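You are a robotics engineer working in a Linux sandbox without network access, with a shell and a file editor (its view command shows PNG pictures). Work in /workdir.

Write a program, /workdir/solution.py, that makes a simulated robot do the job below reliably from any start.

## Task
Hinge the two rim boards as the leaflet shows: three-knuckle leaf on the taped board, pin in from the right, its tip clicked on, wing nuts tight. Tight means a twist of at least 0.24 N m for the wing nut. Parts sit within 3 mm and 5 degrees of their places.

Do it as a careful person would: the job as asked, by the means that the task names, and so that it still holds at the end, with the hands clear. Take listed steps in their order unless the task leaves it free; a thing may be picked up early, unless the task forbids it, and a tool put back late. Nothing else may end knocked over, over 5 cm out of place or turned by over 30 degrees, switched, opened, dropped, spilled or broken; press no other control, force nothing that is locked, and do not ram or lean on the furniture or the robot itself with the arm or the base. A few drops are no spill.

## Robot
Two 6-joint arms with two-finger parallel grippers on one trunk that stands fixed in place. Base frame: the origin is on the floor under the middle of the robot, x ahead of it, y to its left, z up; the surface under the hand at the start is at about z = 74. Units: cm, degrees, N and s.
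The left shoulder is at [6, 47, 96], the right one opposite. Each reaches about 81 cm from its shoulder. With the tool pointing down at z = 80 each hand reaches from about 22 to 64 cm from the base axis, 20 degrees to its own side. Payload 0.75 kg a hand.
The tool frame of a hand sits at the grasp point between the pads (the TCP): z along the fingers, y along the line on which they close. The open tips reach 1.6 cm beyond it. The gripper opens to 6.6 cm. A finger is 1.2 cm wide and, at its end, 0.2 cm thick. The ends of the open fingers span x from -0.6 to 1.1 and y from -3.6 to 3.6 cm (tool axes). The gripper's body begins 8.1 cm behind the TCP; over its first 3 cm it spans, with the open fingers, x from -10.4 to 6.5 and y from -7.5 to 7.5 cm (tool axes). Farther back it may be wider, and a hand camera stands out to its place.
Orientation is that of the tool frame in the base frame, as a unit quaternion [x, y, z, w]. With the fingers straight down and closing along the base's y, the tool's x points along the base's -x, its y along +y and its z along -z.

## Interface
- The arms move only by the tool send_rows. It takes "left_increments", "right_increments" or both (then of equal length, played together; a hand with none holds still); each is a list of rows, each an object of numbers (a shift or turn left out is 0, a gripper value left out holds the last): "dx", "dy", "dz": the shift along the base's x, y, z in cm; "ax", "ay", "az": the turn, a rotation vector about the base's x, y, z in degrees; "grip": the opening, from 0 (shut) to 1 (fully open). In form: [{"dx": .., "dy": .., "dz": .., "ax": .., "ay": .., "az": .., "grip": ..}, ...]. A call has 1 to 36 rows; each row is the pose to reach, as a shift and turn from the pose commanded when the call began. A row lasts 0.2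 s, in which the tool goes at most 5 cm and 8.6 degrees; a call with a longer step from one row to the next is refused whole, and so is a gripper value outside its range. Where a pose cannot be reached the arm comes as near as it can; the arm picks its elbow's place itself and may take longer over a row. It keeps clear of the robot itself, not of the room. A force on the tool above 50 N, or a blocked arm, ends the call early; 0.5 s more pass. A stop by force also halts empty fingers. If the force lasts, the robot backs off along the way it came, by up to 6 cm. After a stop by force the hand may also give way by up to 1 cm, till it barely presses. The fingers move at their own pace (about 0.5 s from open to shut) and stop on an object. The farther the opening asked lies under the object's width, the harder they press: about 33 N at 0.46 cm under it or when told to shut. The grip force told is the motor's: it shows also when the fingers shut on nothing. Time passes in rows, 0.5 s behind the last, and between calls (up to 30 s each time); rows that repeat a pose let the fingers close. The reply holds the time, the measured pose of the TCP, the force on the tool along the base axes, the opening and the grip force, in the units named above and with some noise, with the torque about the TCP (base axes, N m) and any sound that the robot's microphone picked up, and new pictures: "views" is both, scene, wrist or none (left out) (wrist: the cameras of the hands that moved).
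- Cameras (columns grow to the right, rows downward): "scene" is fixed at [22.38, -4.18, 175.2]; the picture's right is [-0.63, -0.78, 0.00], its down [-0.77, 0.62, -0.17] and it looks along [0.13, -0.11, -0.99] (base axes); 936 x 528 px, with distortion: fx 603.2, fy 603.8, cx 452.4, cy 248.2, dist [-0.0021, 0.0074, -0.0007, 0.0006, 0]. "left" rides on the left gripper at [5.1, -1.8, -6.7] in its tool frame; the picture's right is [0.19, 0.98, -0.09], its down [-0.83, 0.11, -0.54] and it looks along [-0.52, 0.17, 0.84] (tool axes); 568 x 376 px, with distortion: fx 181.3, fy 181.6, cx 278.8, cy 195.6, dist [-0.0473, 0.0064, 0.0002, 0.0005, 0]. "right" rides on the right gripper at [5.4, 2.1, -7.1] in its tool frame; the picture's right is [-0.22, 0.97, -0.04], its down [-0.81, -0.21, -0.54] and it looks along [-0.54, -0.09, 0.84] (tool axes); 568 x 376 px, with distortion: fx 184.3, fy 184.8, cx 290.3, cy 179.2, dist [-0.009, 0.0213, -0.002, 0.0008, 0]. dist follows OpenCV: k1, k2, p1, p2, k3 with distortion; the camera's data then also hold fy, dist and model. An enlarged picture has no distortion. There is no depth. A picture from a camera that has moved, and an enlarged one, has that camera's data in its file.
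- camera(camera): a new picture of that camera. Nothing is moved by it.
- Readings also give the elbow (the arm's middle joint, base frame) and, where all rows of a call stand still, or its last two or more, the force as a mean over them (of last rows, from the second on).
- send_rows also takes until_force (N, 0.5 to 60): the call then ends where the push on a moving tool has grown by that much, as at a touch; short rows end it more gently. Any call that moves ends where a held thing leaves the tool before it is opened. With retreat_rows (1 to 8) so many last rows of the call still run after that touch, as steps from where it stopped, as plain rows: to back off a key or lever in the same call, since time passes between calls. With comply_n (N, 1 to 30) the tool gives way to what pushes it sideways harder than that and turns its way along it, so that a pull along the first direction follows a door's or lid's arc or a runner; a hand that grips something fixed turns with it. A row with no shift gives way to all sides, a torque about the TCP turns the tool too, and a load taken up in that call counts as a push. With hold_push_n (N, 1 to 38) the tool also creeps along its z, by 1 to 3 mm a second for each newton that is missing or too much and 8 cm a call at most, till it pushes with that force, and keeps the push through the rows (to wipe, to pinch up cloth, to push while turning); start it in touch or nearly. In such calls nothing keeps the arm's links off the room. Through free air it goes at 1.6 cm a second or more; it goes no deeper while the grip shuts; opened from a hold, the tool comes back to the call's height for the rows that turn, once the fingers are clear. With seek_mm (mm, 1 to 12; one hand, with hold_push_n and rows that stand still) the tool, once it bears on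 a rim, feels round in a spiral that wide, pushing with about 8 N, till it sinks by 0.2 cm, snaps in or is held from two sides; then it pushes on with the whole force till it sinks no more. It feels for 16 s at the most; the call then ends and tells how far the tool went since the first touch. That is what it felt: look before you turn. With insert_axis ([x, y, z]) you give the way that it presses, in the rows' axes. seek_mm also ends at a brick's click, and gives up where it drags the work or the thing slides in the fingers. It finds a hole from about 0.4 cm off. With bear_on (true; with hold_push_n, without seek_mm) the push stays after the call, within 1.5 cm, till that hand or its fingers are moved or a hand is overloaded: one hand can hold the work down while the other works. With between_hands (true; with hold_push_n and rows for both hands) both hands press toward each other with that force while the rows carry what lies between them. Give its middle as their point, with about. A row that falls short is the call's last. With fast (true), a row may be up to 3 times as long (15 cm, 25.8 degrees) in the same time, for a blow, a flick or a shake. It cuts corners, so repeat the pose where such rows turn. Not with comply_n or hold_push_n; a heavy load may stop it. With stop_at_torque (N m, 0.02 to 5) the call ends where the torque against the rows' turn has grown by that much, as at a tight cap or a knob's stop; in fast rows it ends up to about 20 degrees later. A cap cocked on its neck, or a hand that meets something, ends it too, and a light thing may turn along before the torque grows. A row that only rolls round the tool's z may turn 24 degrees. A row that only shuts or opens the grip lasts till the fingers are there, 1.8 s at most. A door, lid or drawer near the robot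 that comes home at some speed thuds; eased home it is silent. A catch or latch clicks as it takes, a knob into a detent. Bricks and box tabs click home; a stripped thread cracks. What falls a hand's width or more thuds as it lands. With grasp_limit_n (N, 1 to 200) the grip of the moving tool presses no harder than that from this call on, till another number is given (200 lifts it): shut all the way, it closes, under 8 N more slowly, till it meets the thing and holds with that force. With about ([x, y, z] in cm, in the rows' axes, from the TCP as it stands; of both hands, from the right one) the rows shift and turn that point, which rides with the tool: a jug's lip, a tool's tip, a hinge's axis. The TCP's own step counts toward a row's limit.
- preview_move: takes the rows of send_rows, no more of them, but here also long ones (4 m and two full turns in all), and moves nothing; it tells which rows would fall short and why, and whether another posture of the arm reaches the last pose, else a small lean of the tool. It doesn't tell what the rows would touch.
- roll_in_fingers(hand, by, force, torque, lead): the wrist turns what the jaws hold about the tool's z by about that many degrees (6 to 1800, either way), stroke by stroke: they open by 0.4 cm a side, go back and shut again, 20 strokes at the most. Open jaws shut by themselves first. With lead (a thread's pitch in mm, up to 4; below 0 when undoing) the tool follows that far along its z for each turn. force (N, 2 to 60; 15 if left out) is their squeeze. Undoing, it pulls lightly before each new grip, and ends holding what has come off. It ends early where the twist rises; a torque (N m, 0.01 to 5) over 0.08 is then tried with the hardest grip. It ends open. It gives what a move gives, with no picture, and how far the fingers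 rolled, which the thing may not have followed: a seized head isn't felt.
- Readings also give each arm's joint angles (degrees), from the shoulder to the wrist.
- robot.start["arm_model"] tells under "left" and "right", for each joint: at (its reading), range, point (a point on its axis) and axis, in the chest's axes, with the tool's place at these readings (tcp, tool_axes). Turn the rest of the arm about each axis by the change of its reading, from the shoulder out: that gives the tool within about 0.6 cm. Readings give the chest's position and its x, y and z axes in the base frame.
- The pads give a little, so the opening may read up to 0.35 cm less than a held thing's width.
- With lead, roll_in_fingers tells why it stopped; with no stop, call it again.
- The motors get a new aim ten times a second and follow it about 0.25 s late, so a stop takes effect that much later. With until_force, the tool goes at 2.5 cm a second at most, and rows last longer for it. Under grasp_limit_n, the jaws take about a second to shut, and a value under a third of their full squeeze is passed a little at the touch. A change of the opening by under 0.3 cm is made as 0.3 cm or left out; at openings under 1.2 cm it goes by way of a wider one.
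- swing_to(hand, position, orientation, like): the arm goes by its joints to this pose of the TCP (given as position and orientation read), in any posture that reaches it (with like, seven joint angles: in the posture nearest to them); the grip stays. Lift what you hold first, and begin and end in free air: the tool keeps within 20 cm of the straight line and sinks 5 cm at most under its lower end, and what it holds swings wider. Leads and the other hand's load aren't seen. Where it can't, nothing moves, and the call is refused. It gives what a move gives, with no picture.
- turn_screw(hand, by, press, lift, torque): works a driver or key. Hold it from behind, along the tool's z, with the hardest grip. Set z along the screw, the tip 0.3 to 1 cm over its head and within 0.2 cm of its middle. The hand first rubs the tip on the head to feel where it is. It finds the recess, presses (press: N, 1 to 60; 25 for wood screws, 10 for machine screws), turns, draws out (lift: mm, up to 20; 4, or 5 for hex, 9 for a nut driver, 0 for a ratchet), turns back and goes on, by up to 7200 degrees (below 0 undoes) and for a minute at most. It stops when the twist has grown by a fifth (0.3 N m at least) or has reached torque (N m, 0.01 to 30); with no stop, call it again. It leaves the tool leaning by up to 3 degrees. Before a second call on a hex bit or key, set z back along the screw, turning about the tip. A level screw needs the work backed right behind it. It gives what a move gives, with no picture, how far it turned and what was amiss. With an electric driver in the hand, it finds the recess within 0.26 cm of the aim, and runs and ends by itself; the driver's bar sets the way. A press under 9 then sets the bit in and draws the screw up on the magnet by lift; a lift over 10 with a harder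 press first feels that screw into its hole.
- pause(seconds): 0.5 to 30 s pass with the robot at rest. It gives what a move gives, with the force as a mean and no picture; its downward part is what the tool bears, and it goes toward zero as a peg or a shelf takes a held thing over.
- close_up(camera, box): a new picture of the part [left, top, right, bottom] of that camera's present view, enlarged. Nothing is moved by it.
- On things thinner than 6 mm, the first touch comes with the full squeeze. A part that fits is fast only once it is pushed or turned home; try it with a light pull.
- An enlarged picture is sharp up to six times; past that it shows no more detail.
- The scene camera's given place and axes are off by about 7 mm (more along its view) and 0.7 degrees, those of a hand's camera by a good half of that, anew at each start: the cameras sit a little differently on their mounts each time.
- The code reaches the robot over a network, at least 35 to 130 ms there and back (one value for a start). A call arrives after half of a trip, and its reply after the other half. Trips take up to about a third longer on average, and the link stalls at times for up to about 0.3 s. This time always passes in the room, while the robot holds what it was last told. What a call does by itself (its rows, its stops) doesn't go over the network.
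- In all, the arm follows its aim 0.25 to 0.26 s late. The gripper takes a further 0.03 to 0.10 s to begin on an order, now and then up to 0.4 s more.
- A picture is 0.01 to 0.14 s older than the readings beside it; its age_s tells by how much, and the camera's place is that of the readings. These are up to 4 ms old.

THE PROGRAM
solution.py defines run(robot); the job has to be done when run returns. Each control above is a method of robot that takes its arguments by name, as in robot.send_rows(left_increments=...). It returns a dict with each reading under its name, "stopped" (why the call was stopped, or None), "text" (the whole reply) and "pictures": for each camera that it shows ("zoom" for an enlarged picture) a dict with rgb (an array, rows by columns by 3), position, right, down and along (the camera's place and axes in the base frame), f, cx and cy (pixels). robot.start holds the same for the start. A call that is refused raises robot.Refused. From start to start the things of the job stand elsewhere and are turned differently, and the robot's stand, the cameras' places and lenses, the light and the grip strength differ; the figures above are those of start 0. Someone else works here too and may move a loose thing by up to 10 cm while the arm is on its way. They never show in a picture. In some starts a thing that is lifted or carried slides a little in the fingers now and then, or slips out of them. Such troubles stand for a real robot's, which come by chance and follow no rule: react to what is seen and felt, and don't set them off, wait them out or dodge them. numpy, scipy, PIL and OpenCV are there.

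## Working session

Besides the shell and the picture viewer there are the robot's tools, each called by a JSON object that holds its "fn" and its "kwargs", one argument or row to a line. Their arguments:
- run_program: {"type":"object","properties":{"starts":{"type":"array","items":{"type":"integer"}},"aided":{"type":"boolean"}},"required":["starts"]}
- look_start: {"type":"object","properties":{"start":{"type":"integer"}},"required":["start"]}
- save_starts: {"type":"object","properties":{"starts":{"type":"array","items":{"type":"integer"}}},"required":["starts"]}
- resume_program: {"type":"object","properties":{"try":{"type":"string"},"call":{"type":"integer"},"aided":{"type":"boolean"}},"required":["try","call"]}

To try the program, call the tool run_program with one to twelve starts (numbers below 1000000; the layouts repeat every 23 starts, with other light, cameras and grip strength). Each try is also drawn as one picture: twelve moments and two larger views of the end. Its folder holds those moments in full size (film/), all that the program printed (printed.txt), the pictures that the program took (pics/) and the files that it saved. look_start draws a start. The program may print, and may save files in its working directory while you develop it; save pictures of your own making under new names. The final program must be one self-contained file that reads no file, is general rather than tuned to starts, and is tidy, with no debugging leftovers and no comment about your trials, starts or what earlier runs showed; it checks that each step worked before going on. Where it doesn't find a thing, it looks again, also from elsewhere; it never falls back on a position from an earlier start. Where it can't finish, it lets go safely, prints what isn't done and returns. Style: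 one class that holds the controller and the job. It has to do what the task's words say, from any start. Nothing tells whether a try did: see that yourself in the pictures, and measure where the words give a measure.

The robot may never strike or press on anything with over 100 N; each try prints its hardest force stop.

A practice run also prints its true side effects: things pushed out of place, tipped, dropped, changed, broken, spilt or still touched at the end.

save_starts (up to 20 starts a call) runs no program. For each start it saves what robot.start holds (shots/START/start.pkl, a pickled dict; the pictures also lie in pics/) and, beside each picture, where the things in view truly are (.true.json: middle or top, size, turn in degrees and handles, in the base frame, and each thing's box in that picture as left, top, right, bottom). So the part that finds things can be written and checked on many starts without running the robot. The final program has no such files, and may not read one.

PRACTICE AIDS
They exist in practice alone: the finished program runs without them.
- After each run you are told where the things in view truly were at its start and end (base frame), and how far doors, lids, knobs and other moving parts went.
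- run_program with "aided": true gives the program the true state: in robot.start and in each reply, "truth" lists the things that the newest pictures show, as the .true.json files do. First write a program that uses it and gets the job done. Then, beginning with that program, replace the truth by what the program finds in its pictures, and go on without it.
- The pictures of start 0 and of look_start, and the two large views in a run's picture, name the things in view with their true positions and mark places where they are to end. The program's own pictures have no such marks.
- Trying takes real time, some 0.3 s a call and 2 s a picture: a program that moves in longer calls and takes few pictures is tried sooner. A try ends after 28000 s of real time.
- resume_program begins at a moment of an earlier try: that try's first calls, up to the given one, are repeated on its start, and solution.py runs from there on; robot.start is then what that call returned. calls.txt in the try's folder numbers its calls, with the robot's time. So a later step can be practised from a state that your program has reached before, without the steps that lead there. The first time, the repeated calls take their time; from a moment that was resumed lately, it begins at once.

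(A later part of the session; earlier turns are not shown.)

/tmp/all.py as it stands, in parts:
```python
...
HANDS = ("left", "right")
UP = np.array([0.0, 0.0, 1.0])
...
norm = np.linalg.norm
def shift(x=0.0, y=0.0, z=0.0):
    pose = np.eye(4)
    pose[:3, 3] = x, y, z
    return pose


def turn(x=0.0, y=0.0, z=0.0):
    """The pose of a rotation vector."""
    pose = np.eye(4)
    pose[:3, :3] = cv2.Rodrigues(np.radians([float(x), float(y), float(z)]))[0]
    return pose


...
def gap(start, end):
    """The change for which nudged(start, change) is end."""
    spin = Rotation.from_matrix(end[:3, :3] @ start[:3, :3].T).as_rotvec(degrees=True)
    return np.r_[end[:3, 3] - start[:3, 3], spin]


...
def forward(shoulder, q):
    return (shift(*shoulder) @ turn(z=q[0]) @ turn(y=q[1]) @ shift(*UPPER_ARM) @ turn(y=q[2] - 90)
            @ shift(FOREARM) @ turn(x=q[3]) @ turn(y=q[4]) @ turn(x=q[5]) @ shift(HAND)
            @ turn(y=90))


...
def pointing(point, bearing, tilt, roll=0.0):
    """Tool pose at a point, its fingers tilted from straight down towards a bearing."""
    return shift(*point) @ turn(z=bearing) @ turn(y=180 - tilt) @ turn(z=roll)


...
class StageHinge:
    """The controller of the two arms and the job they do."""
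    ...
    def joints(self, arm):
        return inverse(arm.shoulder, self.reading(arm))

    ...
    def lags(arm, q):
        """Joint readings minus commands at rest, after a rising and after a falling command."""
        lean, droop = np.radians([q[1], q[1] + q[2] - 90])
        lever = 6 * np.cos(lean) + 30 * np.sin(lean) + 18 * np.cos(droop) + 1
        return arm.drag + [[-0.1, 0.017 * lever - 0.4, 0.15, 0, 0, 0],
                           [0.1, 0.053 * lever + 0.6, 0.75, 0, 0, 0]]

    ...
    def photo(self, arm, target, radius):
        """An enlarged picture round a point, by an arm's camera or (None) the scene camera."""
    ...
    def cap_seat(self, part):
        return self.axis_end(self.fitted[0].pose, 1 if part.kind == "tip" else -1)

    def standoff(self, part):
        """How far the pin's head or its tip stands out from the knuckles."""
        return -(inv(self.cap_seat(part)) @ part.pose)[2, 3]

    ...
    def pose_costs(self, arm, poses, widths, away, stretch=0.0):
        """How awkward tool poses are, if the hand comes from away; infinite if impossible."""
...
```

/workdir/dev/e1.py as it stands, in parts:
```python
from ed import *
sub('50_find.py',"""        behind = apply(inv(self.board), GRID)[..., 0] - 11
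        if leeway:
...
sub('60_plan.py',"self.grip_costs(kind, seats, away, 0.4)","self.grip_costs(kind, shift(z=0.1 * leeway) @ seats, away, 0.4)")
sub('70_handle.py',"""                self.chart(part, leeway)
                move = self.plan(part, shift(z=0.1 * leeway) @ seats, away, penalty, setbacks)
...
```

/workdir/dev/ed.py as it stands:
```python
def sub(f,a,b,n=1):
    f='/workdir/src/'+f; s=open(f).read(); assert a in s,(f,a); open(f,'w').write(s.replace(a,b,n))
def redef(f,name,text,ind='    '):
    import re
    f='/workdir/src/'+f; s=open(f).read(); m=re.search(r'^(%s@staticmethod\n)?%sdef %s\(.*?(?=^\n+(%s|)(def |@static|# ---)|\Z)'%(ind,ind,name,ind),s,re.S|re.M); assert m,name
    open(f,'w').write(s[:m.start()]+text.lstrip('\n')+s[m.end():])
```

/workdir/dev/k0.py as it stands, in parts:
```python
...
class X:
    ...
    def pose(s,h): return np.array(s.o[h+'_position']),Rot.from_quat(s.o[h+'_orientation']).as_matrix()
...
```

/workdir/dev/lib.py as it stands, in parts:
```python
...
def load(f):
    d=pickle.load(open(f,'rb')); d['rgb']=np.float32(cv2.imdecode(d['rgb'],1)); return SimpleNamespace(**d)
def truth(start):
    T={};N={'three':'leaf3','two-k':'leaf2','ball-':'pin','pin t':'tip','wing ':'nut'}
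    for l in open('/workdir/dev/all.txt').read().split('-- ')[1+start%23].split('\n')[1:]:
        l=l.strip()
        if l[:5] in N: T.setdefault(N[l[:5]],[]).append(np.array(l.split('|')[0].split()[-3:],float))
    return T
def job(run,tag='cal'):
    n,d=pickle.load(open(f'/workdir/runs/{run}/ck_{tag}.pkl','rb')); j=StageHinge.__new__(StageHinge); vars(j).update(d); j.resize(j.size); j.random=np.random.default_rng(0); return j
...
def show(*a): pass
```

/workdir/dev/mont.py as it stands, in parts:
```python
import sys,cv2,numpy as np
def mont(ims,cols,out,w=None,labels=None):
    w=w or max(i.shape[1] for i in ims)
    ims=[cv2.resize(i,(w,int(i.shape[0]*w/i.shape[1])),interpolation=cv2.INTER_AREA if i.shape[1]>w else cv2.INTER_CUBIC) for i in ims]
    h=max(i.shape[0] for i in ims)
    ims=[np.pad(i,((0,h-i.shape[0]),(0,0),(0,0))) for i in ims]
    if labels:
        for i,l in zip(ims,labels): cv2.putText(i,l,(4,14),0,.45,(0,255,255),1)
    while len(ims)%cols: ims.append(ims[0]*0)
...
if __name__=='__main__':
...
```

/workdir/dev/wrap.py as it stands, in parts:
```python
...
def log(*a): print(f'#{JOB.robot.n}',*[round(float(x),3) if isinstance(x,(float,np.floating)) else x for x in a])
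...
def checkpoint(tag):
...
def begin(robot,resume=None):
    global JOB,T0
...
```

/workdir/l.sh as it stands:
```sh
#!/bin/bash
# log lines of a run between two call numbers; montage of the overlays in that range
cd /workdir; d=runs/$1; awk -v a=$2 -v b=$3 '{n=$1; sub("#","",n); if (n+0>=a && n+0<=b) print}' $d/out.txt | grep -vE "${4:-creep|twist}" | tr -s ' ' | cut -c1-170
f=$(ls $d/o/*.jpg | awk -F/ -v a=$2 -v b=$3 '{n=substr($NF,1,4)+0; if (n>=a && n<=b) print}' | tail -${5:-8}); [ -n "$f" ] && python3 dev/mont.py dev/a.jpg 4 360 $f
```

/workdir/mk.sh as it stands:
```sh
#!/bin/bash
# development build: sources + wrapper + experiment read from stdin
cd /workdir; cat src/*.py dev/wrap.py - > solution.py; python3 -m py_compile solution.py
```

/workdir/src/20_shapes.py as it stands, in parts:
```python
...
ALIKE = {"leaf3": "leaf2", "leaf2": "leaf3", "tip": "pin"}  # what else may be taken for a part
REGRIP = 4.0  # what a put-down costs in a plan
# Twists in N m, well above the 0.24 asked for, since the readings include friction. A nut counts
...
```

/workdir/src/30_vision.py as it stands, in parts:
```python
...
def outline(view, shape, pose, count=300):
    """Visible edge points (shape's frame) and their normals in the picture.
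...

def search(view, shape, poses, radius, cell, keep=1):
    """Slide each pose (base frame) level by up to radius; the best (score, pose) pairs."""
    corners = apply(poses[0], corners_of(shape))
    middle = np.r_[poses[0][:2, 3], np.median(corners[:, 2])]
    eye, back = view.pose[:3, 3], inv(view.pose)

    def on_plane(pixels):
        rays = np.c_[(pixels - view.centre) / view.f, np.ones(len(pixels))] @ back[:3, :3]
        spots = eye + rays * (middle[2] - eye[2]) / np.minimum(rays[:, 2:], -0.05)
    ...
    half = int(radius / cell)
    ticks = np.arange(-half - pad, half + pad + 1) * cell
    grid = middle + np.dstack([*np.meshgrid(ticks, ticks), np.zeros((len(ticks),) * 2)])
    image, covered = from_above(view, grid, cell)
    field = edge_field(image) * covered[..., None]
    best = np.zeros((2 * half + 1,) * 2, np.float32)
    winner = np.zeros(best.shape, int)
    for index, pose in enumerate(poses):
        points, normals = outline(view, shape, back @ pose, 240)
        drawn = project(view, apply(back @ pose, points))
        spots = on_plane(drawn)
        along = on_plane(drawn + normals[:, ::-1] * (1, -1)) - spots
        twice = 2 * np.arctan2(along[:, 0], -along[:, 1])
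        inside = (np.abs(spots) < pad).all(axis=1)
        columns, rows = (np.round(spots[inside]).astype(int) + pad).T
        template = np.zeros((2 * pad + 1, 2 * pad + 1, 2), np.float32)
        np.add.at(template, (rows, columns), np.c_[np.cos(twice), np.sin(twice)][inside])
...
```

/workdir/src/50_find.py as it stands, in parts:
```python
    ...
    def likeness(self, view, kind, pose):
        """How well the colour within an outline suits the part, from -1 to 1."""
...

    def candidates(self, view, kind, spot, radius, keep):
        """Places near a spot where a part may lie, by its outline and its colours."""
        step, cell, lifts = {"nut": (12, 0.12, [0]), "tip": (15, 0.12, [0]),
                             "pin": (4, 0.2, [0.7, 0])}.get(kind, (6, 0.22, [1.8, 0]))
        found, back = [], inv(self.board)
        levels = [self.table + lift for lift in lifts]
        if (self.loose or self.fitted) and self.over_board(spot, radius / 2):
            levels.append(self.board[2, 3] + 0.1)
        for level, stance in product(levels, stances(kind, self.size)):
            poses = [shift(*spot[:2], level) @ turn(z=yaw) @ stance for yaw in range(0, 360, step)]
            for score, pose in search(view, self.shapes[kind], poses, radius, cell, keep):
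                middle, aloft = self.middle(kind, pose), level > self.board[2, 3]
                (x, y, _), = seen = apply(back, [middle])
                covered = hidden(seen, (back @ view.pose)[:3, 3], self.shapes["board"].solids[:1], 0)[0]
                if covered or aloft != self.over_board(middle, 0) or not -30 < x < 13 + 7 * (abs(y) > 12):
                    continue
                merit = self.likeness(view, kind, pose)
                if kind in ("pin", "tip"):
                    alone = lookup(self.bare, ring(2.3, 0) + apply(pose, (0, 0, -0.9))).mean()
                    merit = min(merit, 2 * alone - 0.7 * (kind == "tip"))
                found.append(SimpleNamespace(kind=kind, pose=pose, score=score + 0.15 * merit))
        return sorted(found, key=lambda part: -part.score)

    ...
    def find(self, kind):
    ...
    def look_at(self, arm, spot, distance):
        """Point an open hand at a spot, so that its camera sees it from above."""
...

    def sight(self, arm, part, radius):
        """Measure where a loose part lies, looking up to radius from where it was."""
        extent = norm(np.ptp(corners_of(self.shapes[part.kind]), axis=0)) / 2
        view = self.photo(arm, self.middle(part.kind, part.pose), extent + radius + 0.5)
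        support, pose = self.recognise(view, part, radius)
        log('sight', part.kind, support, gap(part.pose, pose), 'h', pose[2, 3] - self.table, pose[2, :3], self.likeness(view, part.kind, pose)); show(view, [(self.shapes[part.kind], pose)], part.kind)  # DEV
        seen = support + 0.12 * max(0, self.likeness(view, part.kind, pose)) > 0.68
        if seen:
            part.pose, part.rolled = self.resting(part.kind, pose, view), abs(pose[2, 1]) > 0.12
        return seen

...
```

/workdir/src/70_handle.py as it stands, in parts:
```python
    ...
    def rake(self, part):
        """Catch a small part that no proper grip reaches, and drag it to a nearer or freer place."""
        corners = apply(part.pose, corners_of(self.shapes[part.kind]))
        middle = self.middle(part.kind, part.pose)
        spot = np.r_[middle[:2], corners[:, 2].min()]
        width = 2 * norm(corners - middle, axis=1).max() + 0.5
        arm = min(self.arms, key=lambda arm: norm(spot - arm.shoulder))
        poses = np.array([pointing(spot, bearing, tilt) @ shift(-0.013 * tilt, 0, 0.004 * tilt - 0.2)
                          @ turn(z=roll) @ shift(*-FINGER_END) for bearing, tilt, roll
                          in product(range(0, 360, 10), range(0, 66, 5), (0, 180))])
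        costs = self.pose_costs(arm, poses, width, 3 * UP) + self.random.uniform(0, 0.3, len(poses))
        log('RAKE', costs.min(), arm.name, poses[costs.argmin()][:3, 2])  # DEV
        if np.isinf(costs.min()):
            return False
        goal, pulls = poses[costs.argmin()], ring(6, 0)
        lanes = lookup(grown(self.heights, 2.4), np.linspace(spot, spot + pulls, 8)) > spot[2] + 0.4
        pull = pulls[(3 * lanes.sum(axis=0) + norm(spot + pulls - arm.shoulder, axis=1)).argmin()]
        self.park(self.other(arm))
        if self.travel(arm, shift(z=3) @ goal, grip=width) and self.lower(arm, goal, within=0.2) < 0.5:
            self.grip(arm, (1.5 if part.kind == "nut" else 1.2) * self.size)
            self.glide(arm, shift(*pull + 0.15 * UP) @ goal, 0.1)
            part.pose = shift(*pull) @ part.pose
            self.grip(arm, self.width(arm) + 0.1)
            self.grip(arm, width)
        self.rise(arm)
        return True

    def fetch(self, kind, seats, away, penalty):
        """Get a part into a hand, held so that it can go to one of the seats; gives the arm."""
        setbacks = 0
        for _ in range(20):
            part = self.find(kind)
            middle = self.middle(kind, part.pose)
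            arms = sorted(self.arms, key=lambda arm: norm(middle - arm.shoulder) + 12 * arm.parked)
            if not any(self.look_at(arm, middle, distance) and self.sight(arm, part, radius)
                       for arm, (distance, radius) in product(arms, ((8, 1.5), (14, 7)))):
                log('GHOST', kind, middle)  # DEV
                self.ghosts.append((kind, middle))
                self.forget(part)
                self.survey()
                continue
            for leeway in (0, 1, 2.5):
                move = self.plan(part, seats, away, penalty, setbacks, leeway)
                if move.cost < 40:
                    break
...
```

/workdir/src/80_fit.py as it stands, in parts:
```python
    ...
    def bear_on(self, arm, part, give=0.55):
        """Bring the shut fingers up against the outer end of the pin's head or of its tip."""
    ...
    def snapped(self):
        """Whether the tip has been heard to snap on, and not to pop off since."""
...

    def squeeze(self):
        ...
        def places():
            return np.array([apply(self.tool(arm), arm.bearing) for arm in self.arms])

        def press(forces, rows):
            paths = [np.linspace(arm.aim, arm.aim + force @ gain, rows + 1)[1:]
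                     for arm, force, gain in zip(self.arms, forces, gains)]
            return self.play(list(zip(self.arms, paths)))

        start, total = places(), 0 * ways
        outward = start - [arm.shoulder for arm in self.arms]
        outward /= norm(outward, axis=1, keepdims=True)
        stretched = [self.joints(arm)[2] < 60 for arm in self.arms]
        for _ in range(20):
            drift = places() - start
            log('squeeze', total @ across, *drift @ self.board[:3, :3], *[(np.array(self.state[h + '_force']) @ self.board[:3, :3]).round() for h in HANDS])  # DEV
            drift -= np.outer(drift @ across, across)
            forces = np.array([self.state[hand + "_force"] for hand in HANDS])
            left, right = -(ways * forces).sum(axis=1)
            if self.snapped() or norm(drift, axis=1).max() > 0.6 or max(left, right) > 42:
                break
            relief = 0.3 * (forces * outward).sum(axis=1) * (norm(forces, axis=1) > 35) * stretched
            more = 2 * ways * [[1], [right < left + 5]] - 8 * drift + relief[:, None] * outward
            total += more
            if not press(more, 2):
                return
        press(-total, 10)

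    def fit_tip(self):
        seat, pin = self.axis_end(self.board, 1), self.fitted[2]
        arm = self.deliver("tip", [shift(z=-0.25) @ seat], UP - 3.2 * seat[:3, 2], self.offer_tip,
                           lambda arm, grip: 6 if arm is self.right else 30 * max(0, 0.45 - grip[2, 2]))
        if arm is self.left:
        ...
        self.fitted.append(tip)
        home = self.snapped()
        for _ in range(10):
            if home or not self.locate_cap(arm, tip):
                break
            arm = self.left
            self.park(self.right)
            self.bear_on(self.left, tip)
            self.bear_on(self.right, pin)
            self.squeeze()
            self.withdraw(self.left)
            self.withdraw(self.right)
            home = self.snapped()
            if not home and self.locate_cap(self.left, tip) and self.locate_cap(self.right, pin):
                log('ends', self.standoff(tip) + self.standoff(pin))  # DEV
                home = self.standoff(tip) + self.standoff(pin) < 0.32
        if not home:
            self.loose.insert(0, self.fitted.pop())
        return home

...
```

```bash
cd /workdir && cat > dev/t16.py <<'E'
import pickle,numpy as np,itertools
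from numpy.linalg import norm
R=pickle.load(open('/workdir/dev/C.pkl','rb'))
runs=sorted({r['run'] for r in R})
G={(run,k):[r for r in R if r['run']==run and r['kind']==k] for run in runs for k in ('nut','tip')}
for g in G.values():
    M=np.array([r['m'][:2] for r in g]); Z=np.array([r['pose'][:3,2] for r in g]); V=np.array([r['view'] for r in g])
    for r in g:
        same=(norm(M-r['m'][:2],axis=1)<1.0)&((Z@r['pose'][:3,2]>0.85) if r['kind']=='nut' else (abs(Z@r['pose'][:3,2])>0.85))
        r['votes']=len(set(V[same])); r['dn']=abs(r['b'][1])
def ev(f,k,verbose=False):
    tot=[]
    for run in runs:
        g=sorted(G[run,k],key=lambda r:-f(r)); ch=[]
        for r in g:
            if all(norm((r['m']-c['m'])[:2])>2 for c in ch): ch.append(r)
        n=4 if k=='nut' else 1
        t=[i for i,c in enumerate(ch) if c['d']<2.5][:n]
        fs=[f(c) for c in ch if c['d']>=2.5]
        tot.append((t[-1]+1-len(t),len(t),f(ch[t[-1]])-fs[0]) if t else (9,0,-1))
        if verbose and (tot[-1][0] or len(t)<n): print(run,[(int(c['d']<2.5),round(f(c),2),*c['m'][:2].round().tolist(),round(c['like'],1),round(c['alone'],1),round(c['sup'],2),c['votes']) for c in ch[:n+2]])
    return tot
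if __name__=='__main__':
  for k in ('nut','tip'):
    for name,f in dict(base=lambda r:r['score'],alone=lambda r:r['score']+.3*r['alone'],sup=lambda r:r['score']+.5*r['sup'],votes=lambda r:r['score']+.05*min(r['votes'],4),
       av=lambda r:r['score']+.3*r['alone']+.05*min(r['votes'],4),asv=lambda r:r['score']+.3*r['alone']+.05*min(r['votes'],4)+.5*r['sup']).items():
        t=np.array(ev(f,k)); print(k,name,'false before last true',t[:,0].astype(int),'found',int(t[:,1].sum()),'margin',np.sort(t[:,2])[:5].round(2))
E
python3 dev/t16.py
```

```text
nut base false before last true [0 0 0 0 0 0 0 0 0 0 0 0 0 0 0 0] found 64 margin [0.05 0.1  0.14 0.16 0.16]
nut alone false before last true [0 0 0 0 0 0 0 0 0 0 0 0 0 0 0 0] found 64 margin [0.06 0.11 0.12 0.15 0.15]
nut sup false before last true [0 0 0 0 0 0 0 0 0 0 0 0 0 0 0 0] found 64 margin [0.07 0.15 0.26 0.26 0.32]
nut votes false before last true [0 0 0 0 0 0 0 0 0 2 0 0 0 0 0 0] found 64 margin [-0.05  0.07  0.13  0.15  0.16]
nut av false before last true [0 0 0 0 0 0 0 0 0 0 0 0 0 0 0 0] found 64 margin [0.06 0.13 0.15 0.21 0.22]
nut asv false before last true [0 0 0 0 0 0 0 0 0 0 0 0 0 0 0 0] found 64 margin [0.14 0.23 0.34 0.36 0.37]
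tip base false before last true [0 0 9 0 0 0 0 0 0 0 0 0 0 0 0 0] found 15 margin [-1.    0.04  0.08  0.09  0.11]
tip alone false before last true [0 0 9 0 0 0 0 0 0 0 0 0 0 0 0 0] found 15 margin [-1.    0.03  0.13  0.15  0.16]
tip sup false before last true [0 0 9 0 0 0 0 0 0 0 0 0 0 0 0 0] found 15 margin [-1.    0.06  0.12  0.15  0.16]
tip votes false before last true [0 0 9 0 0 0 0 0 0 0 0 0 1 0 0 0] found 15 margin [-1.   -0.03  0.04  0.05  0.13]
tip av false before last true [0 0 9 0 0 0 0 0 0 0 1 0 0 0 0 0] found 15 margin [-1.   -0.    0.01  0.16  0.18]
tip asv false before last true [0 0 9 0 0 0 0 0 0 0 0 0 0 0 0 0] found 15 margin [-1.    0.06  0.13  0.16  0.16]
```

```bash
cd /workdir && python3 - <<'E'
import sys; sys.path.insert(0,'dev')
from t16 import *
print(runs[-3:])
for run,k in (('049_start151','nut'),('045_start121','tip')):
    for c in sorted(G[run,k],key=lambda r:-r['score'])[:16 if k=='nut' else 3]: print(c['view'],int(c['d']<2.5),round(c['score'],2),c['m'].round(),'like',round(c['like'],1),'al',round(c['alone'],1),'sup',round(c['sup'],2),c['votes'],c['col'].round())
E
python3 dev/mont.py dev/a.jpg 4 360 $(ls runs/049_start151/o/{0451,0822,0847,0989}*.jpg)
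```

```text
['049_start148', '049_start151', '049_start156']
13 1 0.86 [ 32. -18.  74.] like 1.0 al 1.0 sup 0.96 4 [146. 115.  91.]
15 1 0.83 [ 40. -22.  74.] like 1.0 al 1.0 sup 0.84 4 [138. 108.  88.]
12 1 0.82 [ 40. -22.  74.] like 1.0 al 1.0 sup 0.82 4 [151. 119.  95.]
1 1 0.81 [ 40. -22.  74.] like 1.0 al 1.0 sup 0.88 4 [142. 112.  88.]
13 1 0.79 [ 31. -11.  74.] like 1.0 al 0.9 sup 0.96 5 [175. 141. 122.]
15 1 0.79 [ 31. -18.  74.] like 1.0 al 1.0 sup 0.93 4 [137. 108.  87.]
5 1 0.79 [ 58. -10.  74.] like 1.0 al 0.8 sup 0.88 1 [149. 117.  93.]
15 1 0.79 [ 31. -11.  74.] like 1.0 al 1.0 sup 0.92 5 [153. 119.  96.]
1 1 0.77 [ 31. -11.  74.] like 1.0 al 1.0 sup 0.88 5 [135. 106.  87.]
13 1 0.74 [ 40. -22.  74.] like 1.0 al 1.0 sup 0.75 4 [157. 123.  99.]
1 1 0.71 [ 31. -17.  74.] like 1.0 al 1.0 sup 0.83 4 [126. 101.  84.]
12 1 0.68 [ 32. -17.  74.] like 1.0 al 1.0 sup 0.85 4 [156. 121.  97.]
11 1 0.66 [ 31. -11.  74.] like 1.0 al 1.0 sup 0.87 5 [128. 108.  93.]
14 1 0.66 [ 32. -11.  74.] like 1.0 al 0.9 sup 0.85 5 [141. 110.  89.]
11 1 0.57 [ 32. -11.  74.] like 1.0 al 0.9 sup 0.6 2 [194. 171. 151.]
1 1 0.55 [ 32. -18.  74.] like 1.0 al 1.0 sup 0.6 1 [113.  88.  70.]
2 0 0.75 [37. -4. 76.] like 1.0 al 0.8 sup 0.67 3 [96. 60.  1.]
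6 0 0.75 [53.  7. 76.] like 1.0 al 0.6 sup 0.81 3 [163. 106.  38.]
6 0 0.72 [53.  7. 76.] like 1.0 al 0.6 sup 0.73 4 [137.  82.  24.]
```

```bash
cd /workdir && sed -n '/^def make_view/,/^def edges_across/p' src/30_vision.py
```

```text
def make_view(picture):
    """A picture with its lens and the pose of its camera as the robot reads it."""
    pose = np.eye(4)
    pose[:3] = np.array([picture[key] for key in ("right", "down", "along", "position")]).T
    return SimpleNamespace(rgb=np.float32(picture["rgb"]), f=picture["f"], pose=pose,
                           centre=np.array([picture["cx"], picture["cy"]]), blockers=[])


def project(view, points):
    """Pixels of points given in the camera's frame."""
    return view.centre + view.f * points[..., :2] / np.maximum(points[..., 2:], 0.05)


def sample(image, pixels):
    return cv2.remap(image, np.float32(pixels), None, cv2.INTER_LINEAR,
                     borderMode=cv2.BORDER_REPLICATE)


def hidden(points, eye, solids, margin):
    """Which points the solids, grown by margin, hide from the eye."""
    out = np.zeros(len(points), bool)
    for _, planes in solids:
        room = margin - planes[:, :3] @ eye - planes[:, 3]
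        rate = (points - eye) @ planes[:, :3].T + 1e-12
        reach = room / rate
        enter = np.where(rate < 0, reach, 0).max(axis=1)
        leave = np.where(rate > 0, reach, 1).min(axis=1)
        out |= np.maximum(enter, 0) < np.minimum(leave, 1)
    return out


def outline(view, shape, pose, count=300):
    """Visible edge points (shape's frame) and their normals in the picture.

    pose is that of the shape in the camera's frame; so are those of view.blockers.
    """
    eye = inv(pose)[:3, 3]
    lines = list(shape.marks)
    for corners, planes in shape.solids:
        ahead = -planes[np.argmax(planes[:, :3] @ eye + planes[:, 3]), :3]
        rays = corners - eye
        flat = rays @ np.linalg.svd(ahead[None])[2][1:].T / (rays @ ahead)[:, None]
        order = cv2.convexHull(np.float32(flat - flat.mean(axis=0)), returnPoints=False)[:, 0]
        lines.append(corners[np.r_[order, order[0]]])
    starts = np.vstack([line[:-1] for line in lines])
    steps = np.vstack([np.diff(line, axis=0) for line in lines])
    weights = 1 + 4 * (starts[:, 2] + steps[:, 2] / 2 > shape.point)
    run = np.r_[0, np.cumsum(weights * norm(steps, axis=1))]
    places = np.interp((np.arange(count) + 0.5) / count * run[-1], run, np.arange(len(run)))
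    which = places.astype(int)
    points = starts[which] + (places - which)[:, None] * steps[which]
    seen = apply(pose, points)
    pixels = project(view, seen)
    along = project(view, apply(pose, points + 0.01 * steps[which])) - pixels
    normals = along[:, ::-1] * (1, -1) / (norm(along, axis=1)[:, None] + 1e-12)
    keep = (seen[:, 2] > 1) & ~hidden(points, eye, shape.solids, -0.01)
    keep &= ((pixels > 4) & (pixels < np.array(view.rgb.shape[1::-1]) - 5)).all(axis=1)
    for other, place, margin in view.blockers:
        back = inv(place)
        keep &= ~hidden(apply(back, seen), back[:3, 3], other.solids, margin)
    return points[keep], normals[keep]


def contrast(step, level):
    """Relative colour steps, with changes of hue counted above those that shadows make."""
    ratio = step / (level + 12)
    grey = ratio.mean(axis=-1, keepdims=True)
    return 0.6 * grey + 1.6 * (ratio - grey)


def edges_across(view, pixels, normals, reach):
```

```bash
cd /workdir && cat > dev/t17.py <<'E'
import sys; sys.path.insert(0,'/workdir/dev')
from lib import *
run='049_start151'; j=job(run,'s0'); j.loose=[]; T=truth(151); rng=np.random.default_rng(1)
for n in (82,84,86,89):
    v=load(f'/workdir/runs/{run}/v/{n:04d}.pkl'); h,w=v.rgb.shape[:2]; ray=v.pose[:3,:3]@np.r_[(np.array([w,h])/2-v.centre)/v.f,1]; s0=v.pose[:3,3]+ray*(j.table-v.pose[2,3])/ray[2]
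    out=[]
    for k in range(14):
        spot=s0+np.r_[rng.uniform(-9,9,2),0]
        c=[c for c in j.candidates(v,'nut',spot,13,10) if min(norm((c.pose[:3,3]-t)[:2]) for t in T['nut'])>3]
        out.append(round(float(c[0].score),2) if c else 0)
    print(n,out)
E
python3 dev/t17.py; python3 - <<'E'
import sys; sys.path.insert(0,'/workdir/dev')
from ed import *
sub('30_vision.py','def outline(view, shape, pose, count=300):','def outline(view, shape, pose, count=300, whole=False):')
sub('30_vision.py','''    pose is that of the shape in the camera's frame; so are those of view.blockers.
''','''    pose is that of the shape in the camera's frame; so are those of view.blockers.
    With whole, points that lie behind these or outside the picture are kept.
''')
sub('30_vision.py','''    keep &= ((pixels > 4) &''','''    if whole:
        return points[keep], normals[keep]
    keep &= ((pixels > 4) &''')
sub('30_vision.py','def search(view, shape, poses, radius, cell, keep=1):','def search(view, shape, poses, radius, cell, keep=1, whole=False):')
sub('30_vision.py','outline(view, shape, back @ pose, 240)','outline(view, shape, back @ pose, 240, whole)')
sub('50_find.py','poses, radius, cell, keep):','poses, radius, cell, keep, radius > 2):')
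E
echo; python3 dev/t17.py
```

```text
82 [0.51, 0.52, 0.46, 0.48, 0.18, 0.51, 0.5, 0.48, 0.44, 0.46, 0, 0.53, 0.48, 0.44]
84 [0.52, 0.58, 0.45, 0.71, 0.46, 0.57, 0.5, 0.54, 0.51, 0.48, 0.47, 0.46, 0.48, 0.55]
86 [0.5, 0.46, 0.25, 0.48, 0.47, 0.5, 0.5, 0.45, 0.46, 0.41, 0.49, 0.48, 0.47, 0.46]
89 [0.45, 0.51, 0.45, 0.52, 0.47, 0.47, 0.52, 0.46, 0.45, 0.48, 0.52, 0.45, 0.47, 0.45]

82 [0.51, 0.52, 0.46, 0.48, 0.18, 0.51, 0.5, 0.48, 0.44, 0.46, 0, 0.53, 0.48, 0.44]
84 [0.52, 0.58, 0.45, 0.51, 0.46, 0.57, 0.5, 0.54, 0.51, 0.48, 0.47, 0.46, 0.48, 0.55]
86 [0.5, 0.46, 0.25, 0.48, 0.47, 0.5, 0.5, 0.45, 0.46, 0.41, 0.49, 0.48, 0.47, 0.46]
89 [0.45, 0.47, 0.45, 0.51, 0.47, 0.47, 0.52, 0.46, 0.45, 0.48, 0.52, 0.45, 0.47, 0.45]
```

```bash
cd /workdir && python3 - <<'E'
import sys; sys.path.insert(0,'/workdir/dev')
from ed import *
sub('70_handle.py','''        for _ in range(20):
            part = self.find(kind)
            middle = self.middle(kind, part.pose)
            arms = sorted(self.arms, key=lambda arm: norm(middle - arm.shoulder) + 12 * arm.parked)
            if not any(self.look_at(arm, middle, distance) and self.sight(arm, part, radius)
                       for arm, (distance, radius) in product(arms, ((8, 1.5), (14, 7)))):
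''','''        for _ in range(30):
            part = self.find(kind)
            middle = self.middle(kind, part.pose)
            if not self.confirm(part):
''')
sub('50_find.py','''    def sight(self, arm, part, radius):''','''    def confirm(self, part):
        """Look at a part from close by; if it is not there, look round for it and close in again."""
        def seen(arm, distance, radius):
            return (self.look_at(arm, self.middle(part.kind, part.pose), distance)
                    and self.sight(arm, part, radius))

        arms = sorted(self.arms, key=lambda arm: norm(part.pose[:3, 3] - arm.shoulder) + 12 * arm.parked)
        return any(seen(arm, 8, 1.5) or seen(arm, 14, 7) and seen(arm, 8, 1.5) for arm in arms)

    def sight(self, arm, part, radius):''')
sub('50_find.py','support + 0.12 * max(0, self.likeness(view, part.kind, pose)) > 0.68','support + 0.1 * self.likeness(view, part.kind, pose) > 0.68')
sub('70_handle.py','''        arm = min(self.arms, key=lambda arm: norm(spot - arm.shoulder))
        poses = np.array([pointing(spot, bearing, tilt) @ shift(-0.013''','''        poses = np.array([pointing(spot, bearing, tilt) @ shift(-0.013''')
sub('70_handle.py','''        costs = self.pose_costs(arm, poses, width, 3 * UP) + self.random.uniform(0, 0.3, len(poses))
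''','''        chance = self.random.uniform(0, 0.3, len(poses))
        arm, costs = min(((arm, self.pose_costs(arm, poses, width, 3 * UP) + chance) for arm in self.arms),
                         key=lambda choice: choice[1].min())
''')
E
grep CHECK runs/049_start144/out.txt; ./l.sh 049_start144 545 756 "creep|twist|squeeze" 12 | cut -c1-150 | tail -32; grep squeeze runs/049_start144/out.txt | awk '{n=$1; sub("#","",n); if (n+0<750) print}' | tr -s ' ' | awk 'NR%3==0'
```

```text
#98 CHECKPOINT s0 t 245.4 real 444
#167 CHECKPOINT s1 t 360.7 real 532
#418 CHECKPOINT s2 t 690.5 real 770
#522 CHECKPOINT s3 t 799.5 real 877
#554 at drop [ 0.05 0.01 0.1 -0.59 -0.61 -0.59]
#560 sight tip 0.862 [ 0.43 -0.73 -0.59 15.24 12.9 -3.85] h 0.743 [-0.92 -0.39 0.02] 1.0
#560 plan tip 10.807 right 1.52 39.371 None
#563 sight tip 0.905 [ 0.04 -0.1 0. 0.54 0.5 0.04] h 0.776 [-0.99 -0.12 0. ] 1.0
#572 at grip [-0.01 0.01 0.04 0.37 -0.23 0.13]
#575 load tip 1.4 0.953 [ 0. 0.03 0.01 -0.07 -0.52 -0.1 ]
#576 NOTE aim off right [-0.07 -0.16 2.29 0.18 -0.57 -0.31]
#577 load tip 1.4 0.957 [ 0.01 0. -0.01 -0.16 0.01 0.2 ]
#579 locate leaf3 [ 0.04 -0. -0.07 -0.02 -0.15 0.51] 0.956
#638 tip short -0.001
#643 locate tip [ 0.02 0.15 -0.07 -57.21 -76.22 -2.59] 0.894
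#644 bear left 1.981 [0.98 0. 0.87] [0.98 0. 0.19]
#646 locate tip [ 0.08 0.1 -0.03 0.79 -0.19 1.28] 0.989
#692 bear right 0.545 [0.28 0.49 0.87] [0. 0.91 0.41]
#694 locate tip [-0.54 -0.83 0.08 2.82 -2.16 2.2 ] 0.886
 #745 ['stopped in row 2 (left hand): the arm was blocked (hand on something outside); the commanded pose is now the measured one']
#754 locate tip [-0. 0.2 -0.13 0.68 -0.22 3.75] 0.987
#755 locate tip [ 0.06 -0.2 -0.05 1.91 -1.49 1.95] 0.858
#755 ends 1.153
#756 locate tip [ 0. 0. -0. -0.2 -0.54 -0.14] 0.987
#736 squeeze [-4. -0.] [-0.01 -0.01 0.01] [0.01 0.02 0.03] [15. 8. -1.] [ -6. -29. 9.]
#739 squeeze [-10. -0.] [-0.04 -0.08 0.01] [0.01 0.03 0.03] [-3. 15. 1.] [ -5. -29. 14.]
#742 squeeze [-16. -0.] [-0.04 -0.09 0.03] [0.01 0.02 0.03] [-0. 18. 1.] [ -6. -28. 10.]
```

View /workdir/dev/a.jpg

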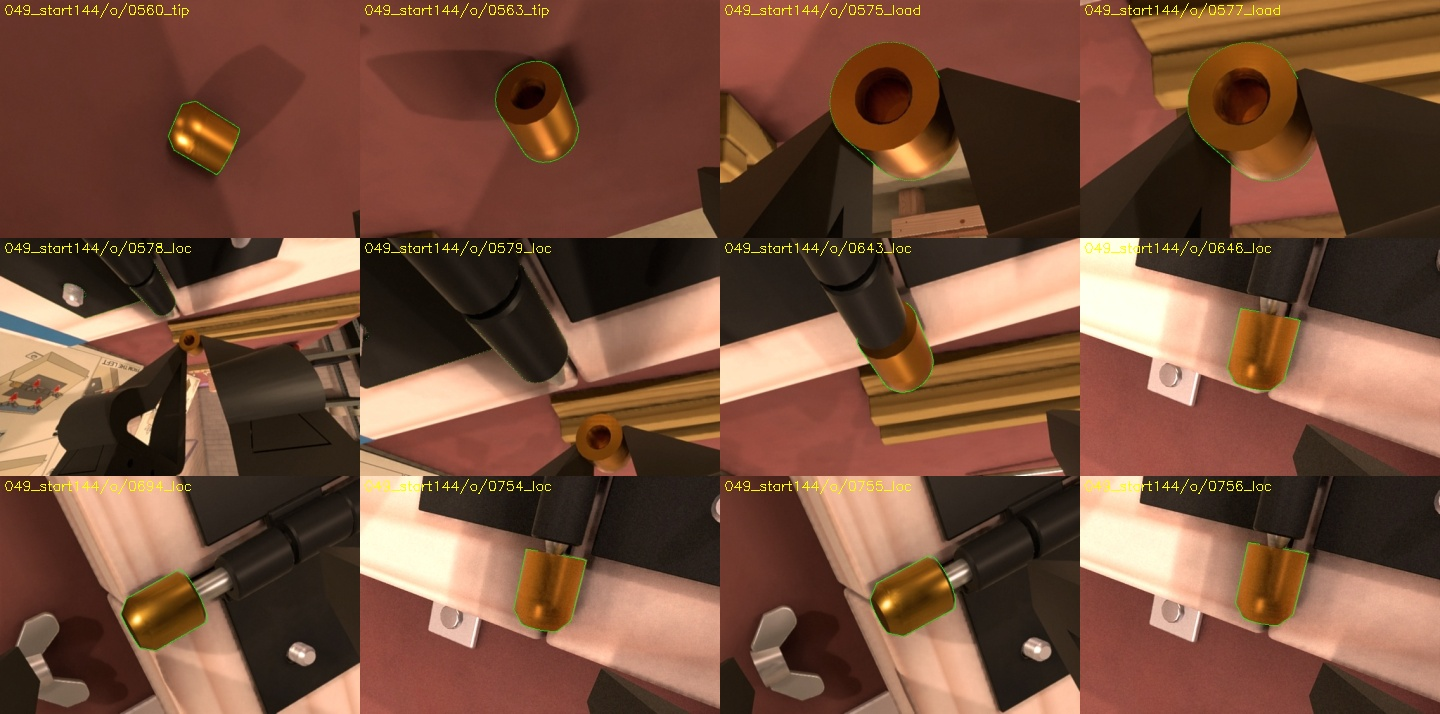

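```bash
cd /workdir && awk '{n=$1; sub("#","",n); if (n+0>=712 && n+0<=734) print}' runs/049_start144/out.txt | tr -s ' ' | cut -c1-80 | awk 'NR%2==0'; awk '$1>=712 && $1<=744 && $2==-1 && $1%4==0 {printf "%d q %.1f %.1f %.1f lag %.2f %.2f %.2f %.2f %.2f %.2f F %.0f %.0f %.0f\n",$1,$9,$10,$11,$9-$3,$10-$4,$11-$5,$12-$6,$13-$7,$14-$8,$15,$16,$17}' runs/049_start144/lags.txt; grep -E "ends|bear|tip short|OFFER|Stopped" runs/049_start144/out.txt | tr -s ' ' | cut -c1-22 | tr '\n' '|'; grep -n "STIFFNESS =" src/*; python3 dev/mont.py dev/a.jpg 4 360 $(ls runs/049_start144/o/{0862,1033,1118,1217,1322,1578}*.jpg) $(ls runs/049_start144/o/*.jpg | tail -2)
```

```text
#713 creep 1.932 [-0.01 0.01 -0.1 ] 0.275
#715 creep 1.811 [ 0.06 -0.04 0.06] 0.093
#717 creep 1.583 [-0.01 0.01 -0.02] 0.0
#719 creep 1.286 [-0.05 0.04 0.02] 0.0
#721 creep 1.272 [-0.06 0.04 0.02] 0.032
#723 creep 1.238 [-0.04 0.03 0.01] 0.144
#725 creep 1.062 [-0.01 0.01 0.05] 0.092
#727 creep 1.052 [-0.01 0.01 0.06] 0.251
#729 creep 1.049 [-0.01 0.01 0.06] 0.307
#731 creep 1.039 [-0.01 0.01 0.07] 0.466
#733 creep 1.03 [-0.02 0.01 0.07] 0.509
#734 squeeze [0. 0.] [0. 0. 0.] [0. 0. 0.] [7. 3. 0.] [ -6. -29. 7.]
712 q 32.3 39.4 85.1 lag -0.25 0.36 0.83 0.34 -0.23 -0.45 F -6 -4 2
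716 q 32.6 39.8 84.4 lag -0.10 0.26 0.89 0.24 -0.24 -0.22 F -9 -6 2
720 q 32.7 40.6 82.9 lag -0.28 0.32 0.77 0.30 -0.13 -0.41 F -10 -8 2
724 q 32.8 40.9 82.2 lag -0.45 0.18 0.99 0.02 0.15 -0.28 F -13 -10 3
728 q 32.9 41.2 81.6 lag -0.57 0.07 1.47 0.10 0.10 -0.65 F -16 -14 5
732 q 32.9 41.5 80.8 lag -0.67 0.19 1.37 -0.25 0.74 -0.45 F -20 -18 6
736 q 32.9 41.6 80.5 lag -0.79 0.06 1.61 -0.14 0.77 -0.64 F -22 -21 9
740 q 32.9 41.7 80.2 lag -0.85 0.03 1.29 -0.39 1.09 -0.36 F -22 -20 10
744 q 33.0 41.7 80.2 lag -0.88 -0.07 1.21 -0.42 1.04 -0.20 F -14 -16 13
#395 OFFER FAILED leaf|#638 tip short -0.001|#644 bear left 1.981 [|#692 bear right 0.545 |#755 ends 1.153|#757 bear left 1.981 [|#800 bear right 0.545 |#863 ends 1.127|#865 bear left 1.981 [|#894 bear right 0.545 |#955 ends 1.13|#957 bear left 1.981 [|#984 bear right 0.545 |#1034 ends 0.858|#1036 bear left 1.981 |#1066 bear right 0.545|#1119 ends 1.11|#1121 bear left 1.981 |#1160 bear right 0.545|#1218 ends 1.092|#1220 bear left 1.981 |#1261 bear right 0.545|#1323 ends 1.127|#1325 bear left 1.981 |#1355 bear right 0.545|#1472 tip short -0.027|#1478 bear left 1.981 |#1508 bear right 0.545|#1579 ends 0.792|#1581 bear left 1.981 |#1612 bear right 0.545|#1679 ends 0.815|#1681 bear left 1.981 |#1713 bear right 0.545|#1874 tip short 0.005|#1950 tip short -0.031|#1956 bear left 1.981 |#1984 bear right 0.545|#2044 ends 0.843|#2046 bear left 1.981 |#2071 bear right 0.545|#2151 ends 1.126|#2153 bear left 1.981 |#2172 bear right 0.545|Stopped: four attempts|src/15_kin.py:9:STIFFNESS = np.radians([125, 265, 250, 78, 108, 14.4])  # N m per degree
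```

View /workdir/dev/a.jpg

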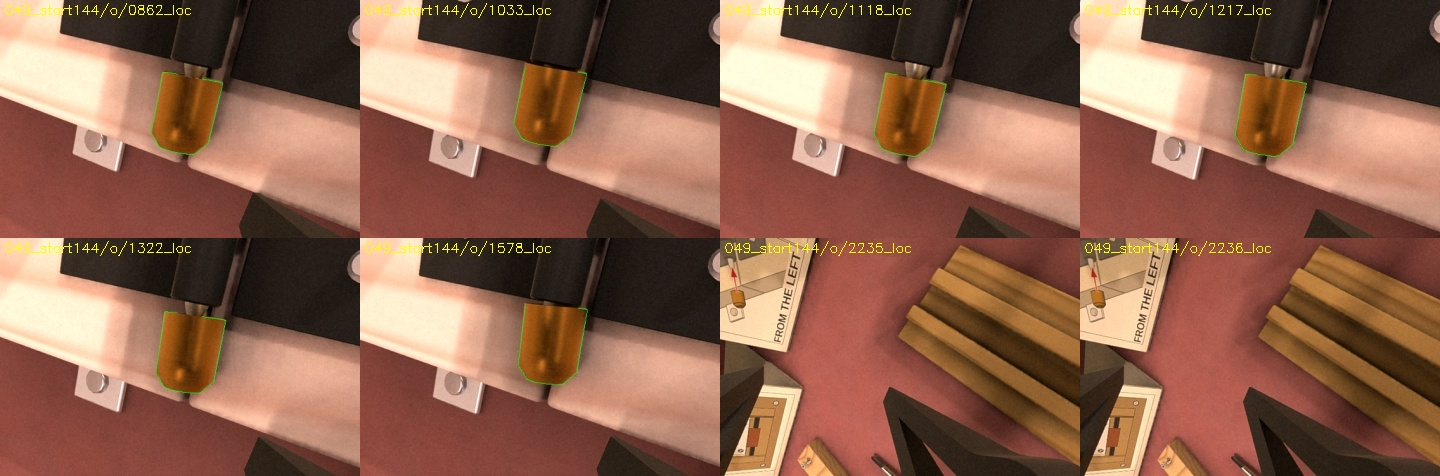

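```bash
cd /workdir && for d in runs/044_* runs/045_* runs/049_*; do echo -n "${d:5}: "; grep -B1 -E "heard: snap|arm was blocked" $d/out.txt | tr -s ' ' | grep -E "squeeze|snap|blocked" | sed -E 's/.*snap.*/SNAP/; s/.*\((left|right) hand.*blocked.*/BLK-\1/; s/#[0-9]+ squeeze (\[[^]]*\]) \[[^]]*\] \[[^]]*\]/\1/' | head -8 | tr '\n' ' ' | tr -d '.'; echo; done
```

```text
044_start0: [-14 10] [-2 22 8] [-10 -28 8] SNAP 
044_start11: [-8 6] [ 3 10 -4] [-10 -22 3] SNAP 
044_start12: 
044_start3: [-8 8] [-9 26 2] [ -7 -20 4] SNAP 
044_start5: 
044_start8: 
045_start119: [-20 1025] [-10 31 4] [14 -9 -0] SNAP 
045_start120: [-18 14] [-9 32 5] [ -8 -29 16] SNAP 
045_start121: 
045_start122: [-12 12] [-9 28 4] [ -5 -21 4] SNAP 
045_start123: SNAP [-24 24] [-9 32 1] [ 5 -31 5] BLK-right SNAP [-32 26] [-2 29 4] [ 6 -30 9] BLK-right [-28 26] [-10 39 5] [ -3 -38 6] BLK-right 
045_start127: [-10 6] [-1 17 2] [ -9 -21 3] SNAP 
045_start133: 
045_start135: [-22 10] [ 2 19 2] [ -6 -22 7] SNAP 
049_start139: [-20 20] [-4 26 -2] [ -1 -23 -1] SNAP 
049_start140: [-4 2] [-10 22 6] [-16 -27 5] SNAP 
049_start144: [-20 -0] [-4 24 2] [ -2 -21 13] BLK-left [-20 -0] [-6 22 2] [ -8 -35 16] BLK-left [-20 0] [17 23 3] [ -7 -31 12] BLK-left [-20 0] [ 5 24 6] [ -9 -37 18] BLK-left 
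049_start145: [-8 8] [-7 23 5] [-10 -22 3] SNAP 
049_start147: [-10 6] [-2 18 6] [-4 -9 0] SNAP 
049_start148: SNAP 
049_start151: [-12 10] [-6 21 4] [ 4 -17 6] SNAP 
049_start156: [-1859 10 ] [-6 34 2] [ -7 -39 7] BLK-left [-8 16] [-3 28 9] [ -9 -31 1] SNAP 
```

```bash
cd /workdir && python3 - <<'E'
import sys,re; sys.path.insert(0,'/workdir/dev')
from lib import *
for run in ('045_start123','049_start144','049_start156','045_start135','049_start139','045_start119'):
    L=np.loadtxt(f'runs/{run}/lags.txt'); txt=open(f'runs/{run}/out.txt').read()
    ev=[(int(m[1]),m[3],'BLK'+m[2]) for m in re.finditer(r"#(\d+) \['stopped in row (\d) \((\w+) hand\): the arm was blocked",txt)][:3]+[(int(m[1])+1,'left','snap') for m in re.finditer(r"#(\d+) \['heard: snap",txt)][:1]
    for n,h,what in ev:
        s=1 if h=='left' else -1; r=L[(L[:,0]<n)&(L[:,1]==s)][-1]; sh=np.array([6,47*s,96.]); g=gap(forward(sh,r[8:14]),forward(sh,r[2:8]))
        print(run[-3:],what,h,int(r[0])-n,(r[2:8]-r[8:14]).round(1),'pos %.1f rot %.1f'%(norm(g[:3]),norm(g[3:])),'F %.0f'%norm(r[14:17]))
E
```

```text
123 BLK2 right -1 [ 7.2 -0.8 -1.2  2.6 -1.4  0.3] pos 8.7 rot 7.3 F 31
123 BLK2 right -1 [ 7.3 -0.2 -1.1  2.5 -1.4  0.2] pos 8.6 rot 7.1 F 32
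123 BLK2 right -1 [ 7.4 -0.9 -1.4  2.7 -1.9  0.2] pos 9.0 rot 7.9 F 39
123 snap left -1 [-1.2 -0.8 -1.  -1.   0.2  0. ] pos 2.0 rot 2.0 F 14
144 BLK2 left -1 [-7.1 -1.9  0.3 -1.7  0.2  0.7] pos 9.2 rot 7.3 F 24
144 BLK2 left -1 [-6.9 -1.3 -0.6 -1.5  0.7  0. ] pos 9.0 rot 6.9 F 23
144 BLK2 left -1 [-7.2 -1.4 -0.1 -0.6  0.7 -0.6] pos 9.2 rot 6.9 F 29
156 BLK1 left -1 [-7.5 -1.5 -1.2 -0.5 -2.3 -0.4] pos 10.1 rot 9.5 F 35
156 snap left -1 [-6.3 -0.7 -0.8 -1.6 -1.1  0.3] pos 8.2 rot 7.1 F 30
135 snap left -1 [-4.2 -0.4 -1.  -1.5 -0.6  0.1] pos 5.4 rot 4.4 F 29
139 snap left -1 [-5.8 -2.  -1.3 -2.6  0.6  0.2] pos 7.1 rot 6.3 F 31
119 snap left -1 [-3.7 -1.2 -1.3 -2.4 -0.9 -0. ] pos 4.5 rot 4.0 F 33
```

```bash
cd /workdir && python3 - <<'E'
import sys; sys.path.insert(0,'/workdir/dev')
from ed import *
sub('80_fit.py','self.standoff(tip) + self.standoff(pin) < 0.32','self.standoff(tip) + self.standoff(pin) < 0.15')
s=open('src/80_fit.py').read()
a=s.index('        start, total = places(), 0 * ways'); b=s.index('        press(-total, 10)')
s=s[:a]+'''        start, total = places(), 0 * ways
        outward = start - [arm.shoulder for arm in self.arms]
        outward /= norm(outward, axis=1, keepdims=True)
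        stretched = [self.joints(arm)[2] < 60 for arm in self.arms]
        for step in range(36):
            drift = places() - start
            log('squeeze', total @ across, *drift @ self.board[:3, :3], *[(np.array(self.state[h + '_force']) @ self.board[:3, :3]).round() for h in HANDS])  # DEV
            if step % 7 == 0 and not self.left.load: show(self.photo(self.left, self.cap_seat(self.fitted[3])[:3, 3] + across, 2), [], 'sq')  # DEV
            drift -= np.outer(drift @ across, across)
            if self.snapped() or norm(drift, axis=1).max() > 0.6:
                break
            forces = np.array([self.state[hand + "_force"] for hand in HANDS])
            pushes, loads = -(ways * forces).sum(axis=1), norm(forces, axis=1)
            lags = np.array([abs(arm.aim - self.joints(arm)).max() for arm in self.arms])
            room = np.min([3 * (MOST_LAG - lags), (42 - loads) / 3, (pushes[::-1] + 15 - pushes) / 3], axis=0)
            relief = 0.3 * (forces * outward).sum(axis=1) * (loads > 35) * stretched
            more = room.clip(-2, 2)[:, None] * ways - 8 * drift + relief[:, None] * outward
            if step > 10:
                more[0] += 5 * (self.board @ turn(y=60 * step))[:3, 2]
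            total += more
            if not press(more, 2):
                return
'''+s[b:]
open('src/80_fit.py','w').write(s)
sub('20_shapes.py','REGRIP = 4.0','MOST_LAG = 6.9  # degrees by which a joint may trail its command without counting as blocked\nREGRIP = 4.0')
sub('80_fit.py','''            self.bear_on(self.right, pin)
            self.squeeze()''','''            self.bear_on(self.right, pin)
            checkpoint(f'sq{_}')  # DEV
            self.squeeze()''')
E
./mk.sh <<'E'
def run(robot):
    j=begin(robot,'049_start144/ck_s3.pkl')
    sq=j.squeeze; n=[0]
    def squeeze():
        sq(); n[0]+=1
        if n[0]==2: raise RuntimeError('enough')
    StageHinge.squeeze=lambda self: squeeze()
    try: log('RESULT',j.fit_tip())
    except RuntimeError as e: log(e)
E
```

```text
(no output)
```

{"fn": "resume_program", "kwargs": {
  "try": "049_start144",
  "call": 522
}}

```text
start 144: the program ran to its end; ended at 1191 s after 348 calls; force stops 0; side effects: hg tip is still touched; hg pin is still touched; picture: runs/050_start144/film.png
truly, at the start (base frame, cm): three-knuckle stage hinge leaf middle [55.7, 19.6, 77.3], turned 22.0 degrees; two-knuckle stage hinge leaf middle [65.4, 9.7, 77.3], turned -78.0 degrees; ball-head pin middle [38.6, 1.9, 76.3], turned -10.0 degrees; pin tip middle [53.7, 7.1, 75.7], turned 132.0 degrees; wing nut middle [50.5, -14.8, 75.4], turned 139.0 degrees; wing nut middle [41.6, -22.1, 75.4], turned 169.0 degrees; wing nut middle [52.9, -19.9, 75.4], turned -121.0 degrees; wing nut middle [55.3, -24.3, 75.4], turned -74.0 degrees; pin rest middle [38.4, 2.1, 75.7], turned -148.0 degrees
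truly, at the end (base frame, cm): three-knuckle stage hinge leaf middle [57.2, -7.2, 79.5], turned -124.0 degrees; two-knuckle stage hinge leaf middle [53.5, -4.6, 79.4], turned -125.0 degrees; ball-head pin middle [54.7, -6.8, 79.5], turned -36.0 degrees; pin tip middle [58.3, -1.4, 79.6], turned -23.0 degrees; wing nut middle [50.5, -14.8, 75.4], turned 139.0 degrees; wing nut middle [41.6, -22.1, 75.4], turned 169.0 degrees; wing nut middle [52.9, -19.9, 75.4], turned -121.0 degrees; wing nut middle [55.3, -24.3, 75.4], turned -74.0 degrees; leaf rest middle [59.9, 13.2, 75.6], turned -135.0 degrees; pin rest middle [38.4, 2.1, 75.7], turned -148.0 degrees; leaflet middle [80.0, -17.7, 88.8], turned -129.0 degrees; cross screwdriver middle [67.1, 25.9, 76.3], turned -38.0 degrees; cross-head screw middle [81.6, 23.7, 76.8], turned -137.0 degrees; cross-head screw middle [84.1, 21.0, 76.8], turned -137.0 degrees; screw block middle [80.3, 25.0, 75.8], turned -137.0 degrees; cross-head screw middle [79.1, 26.3, 76.8], turned -137.0 degrees
```

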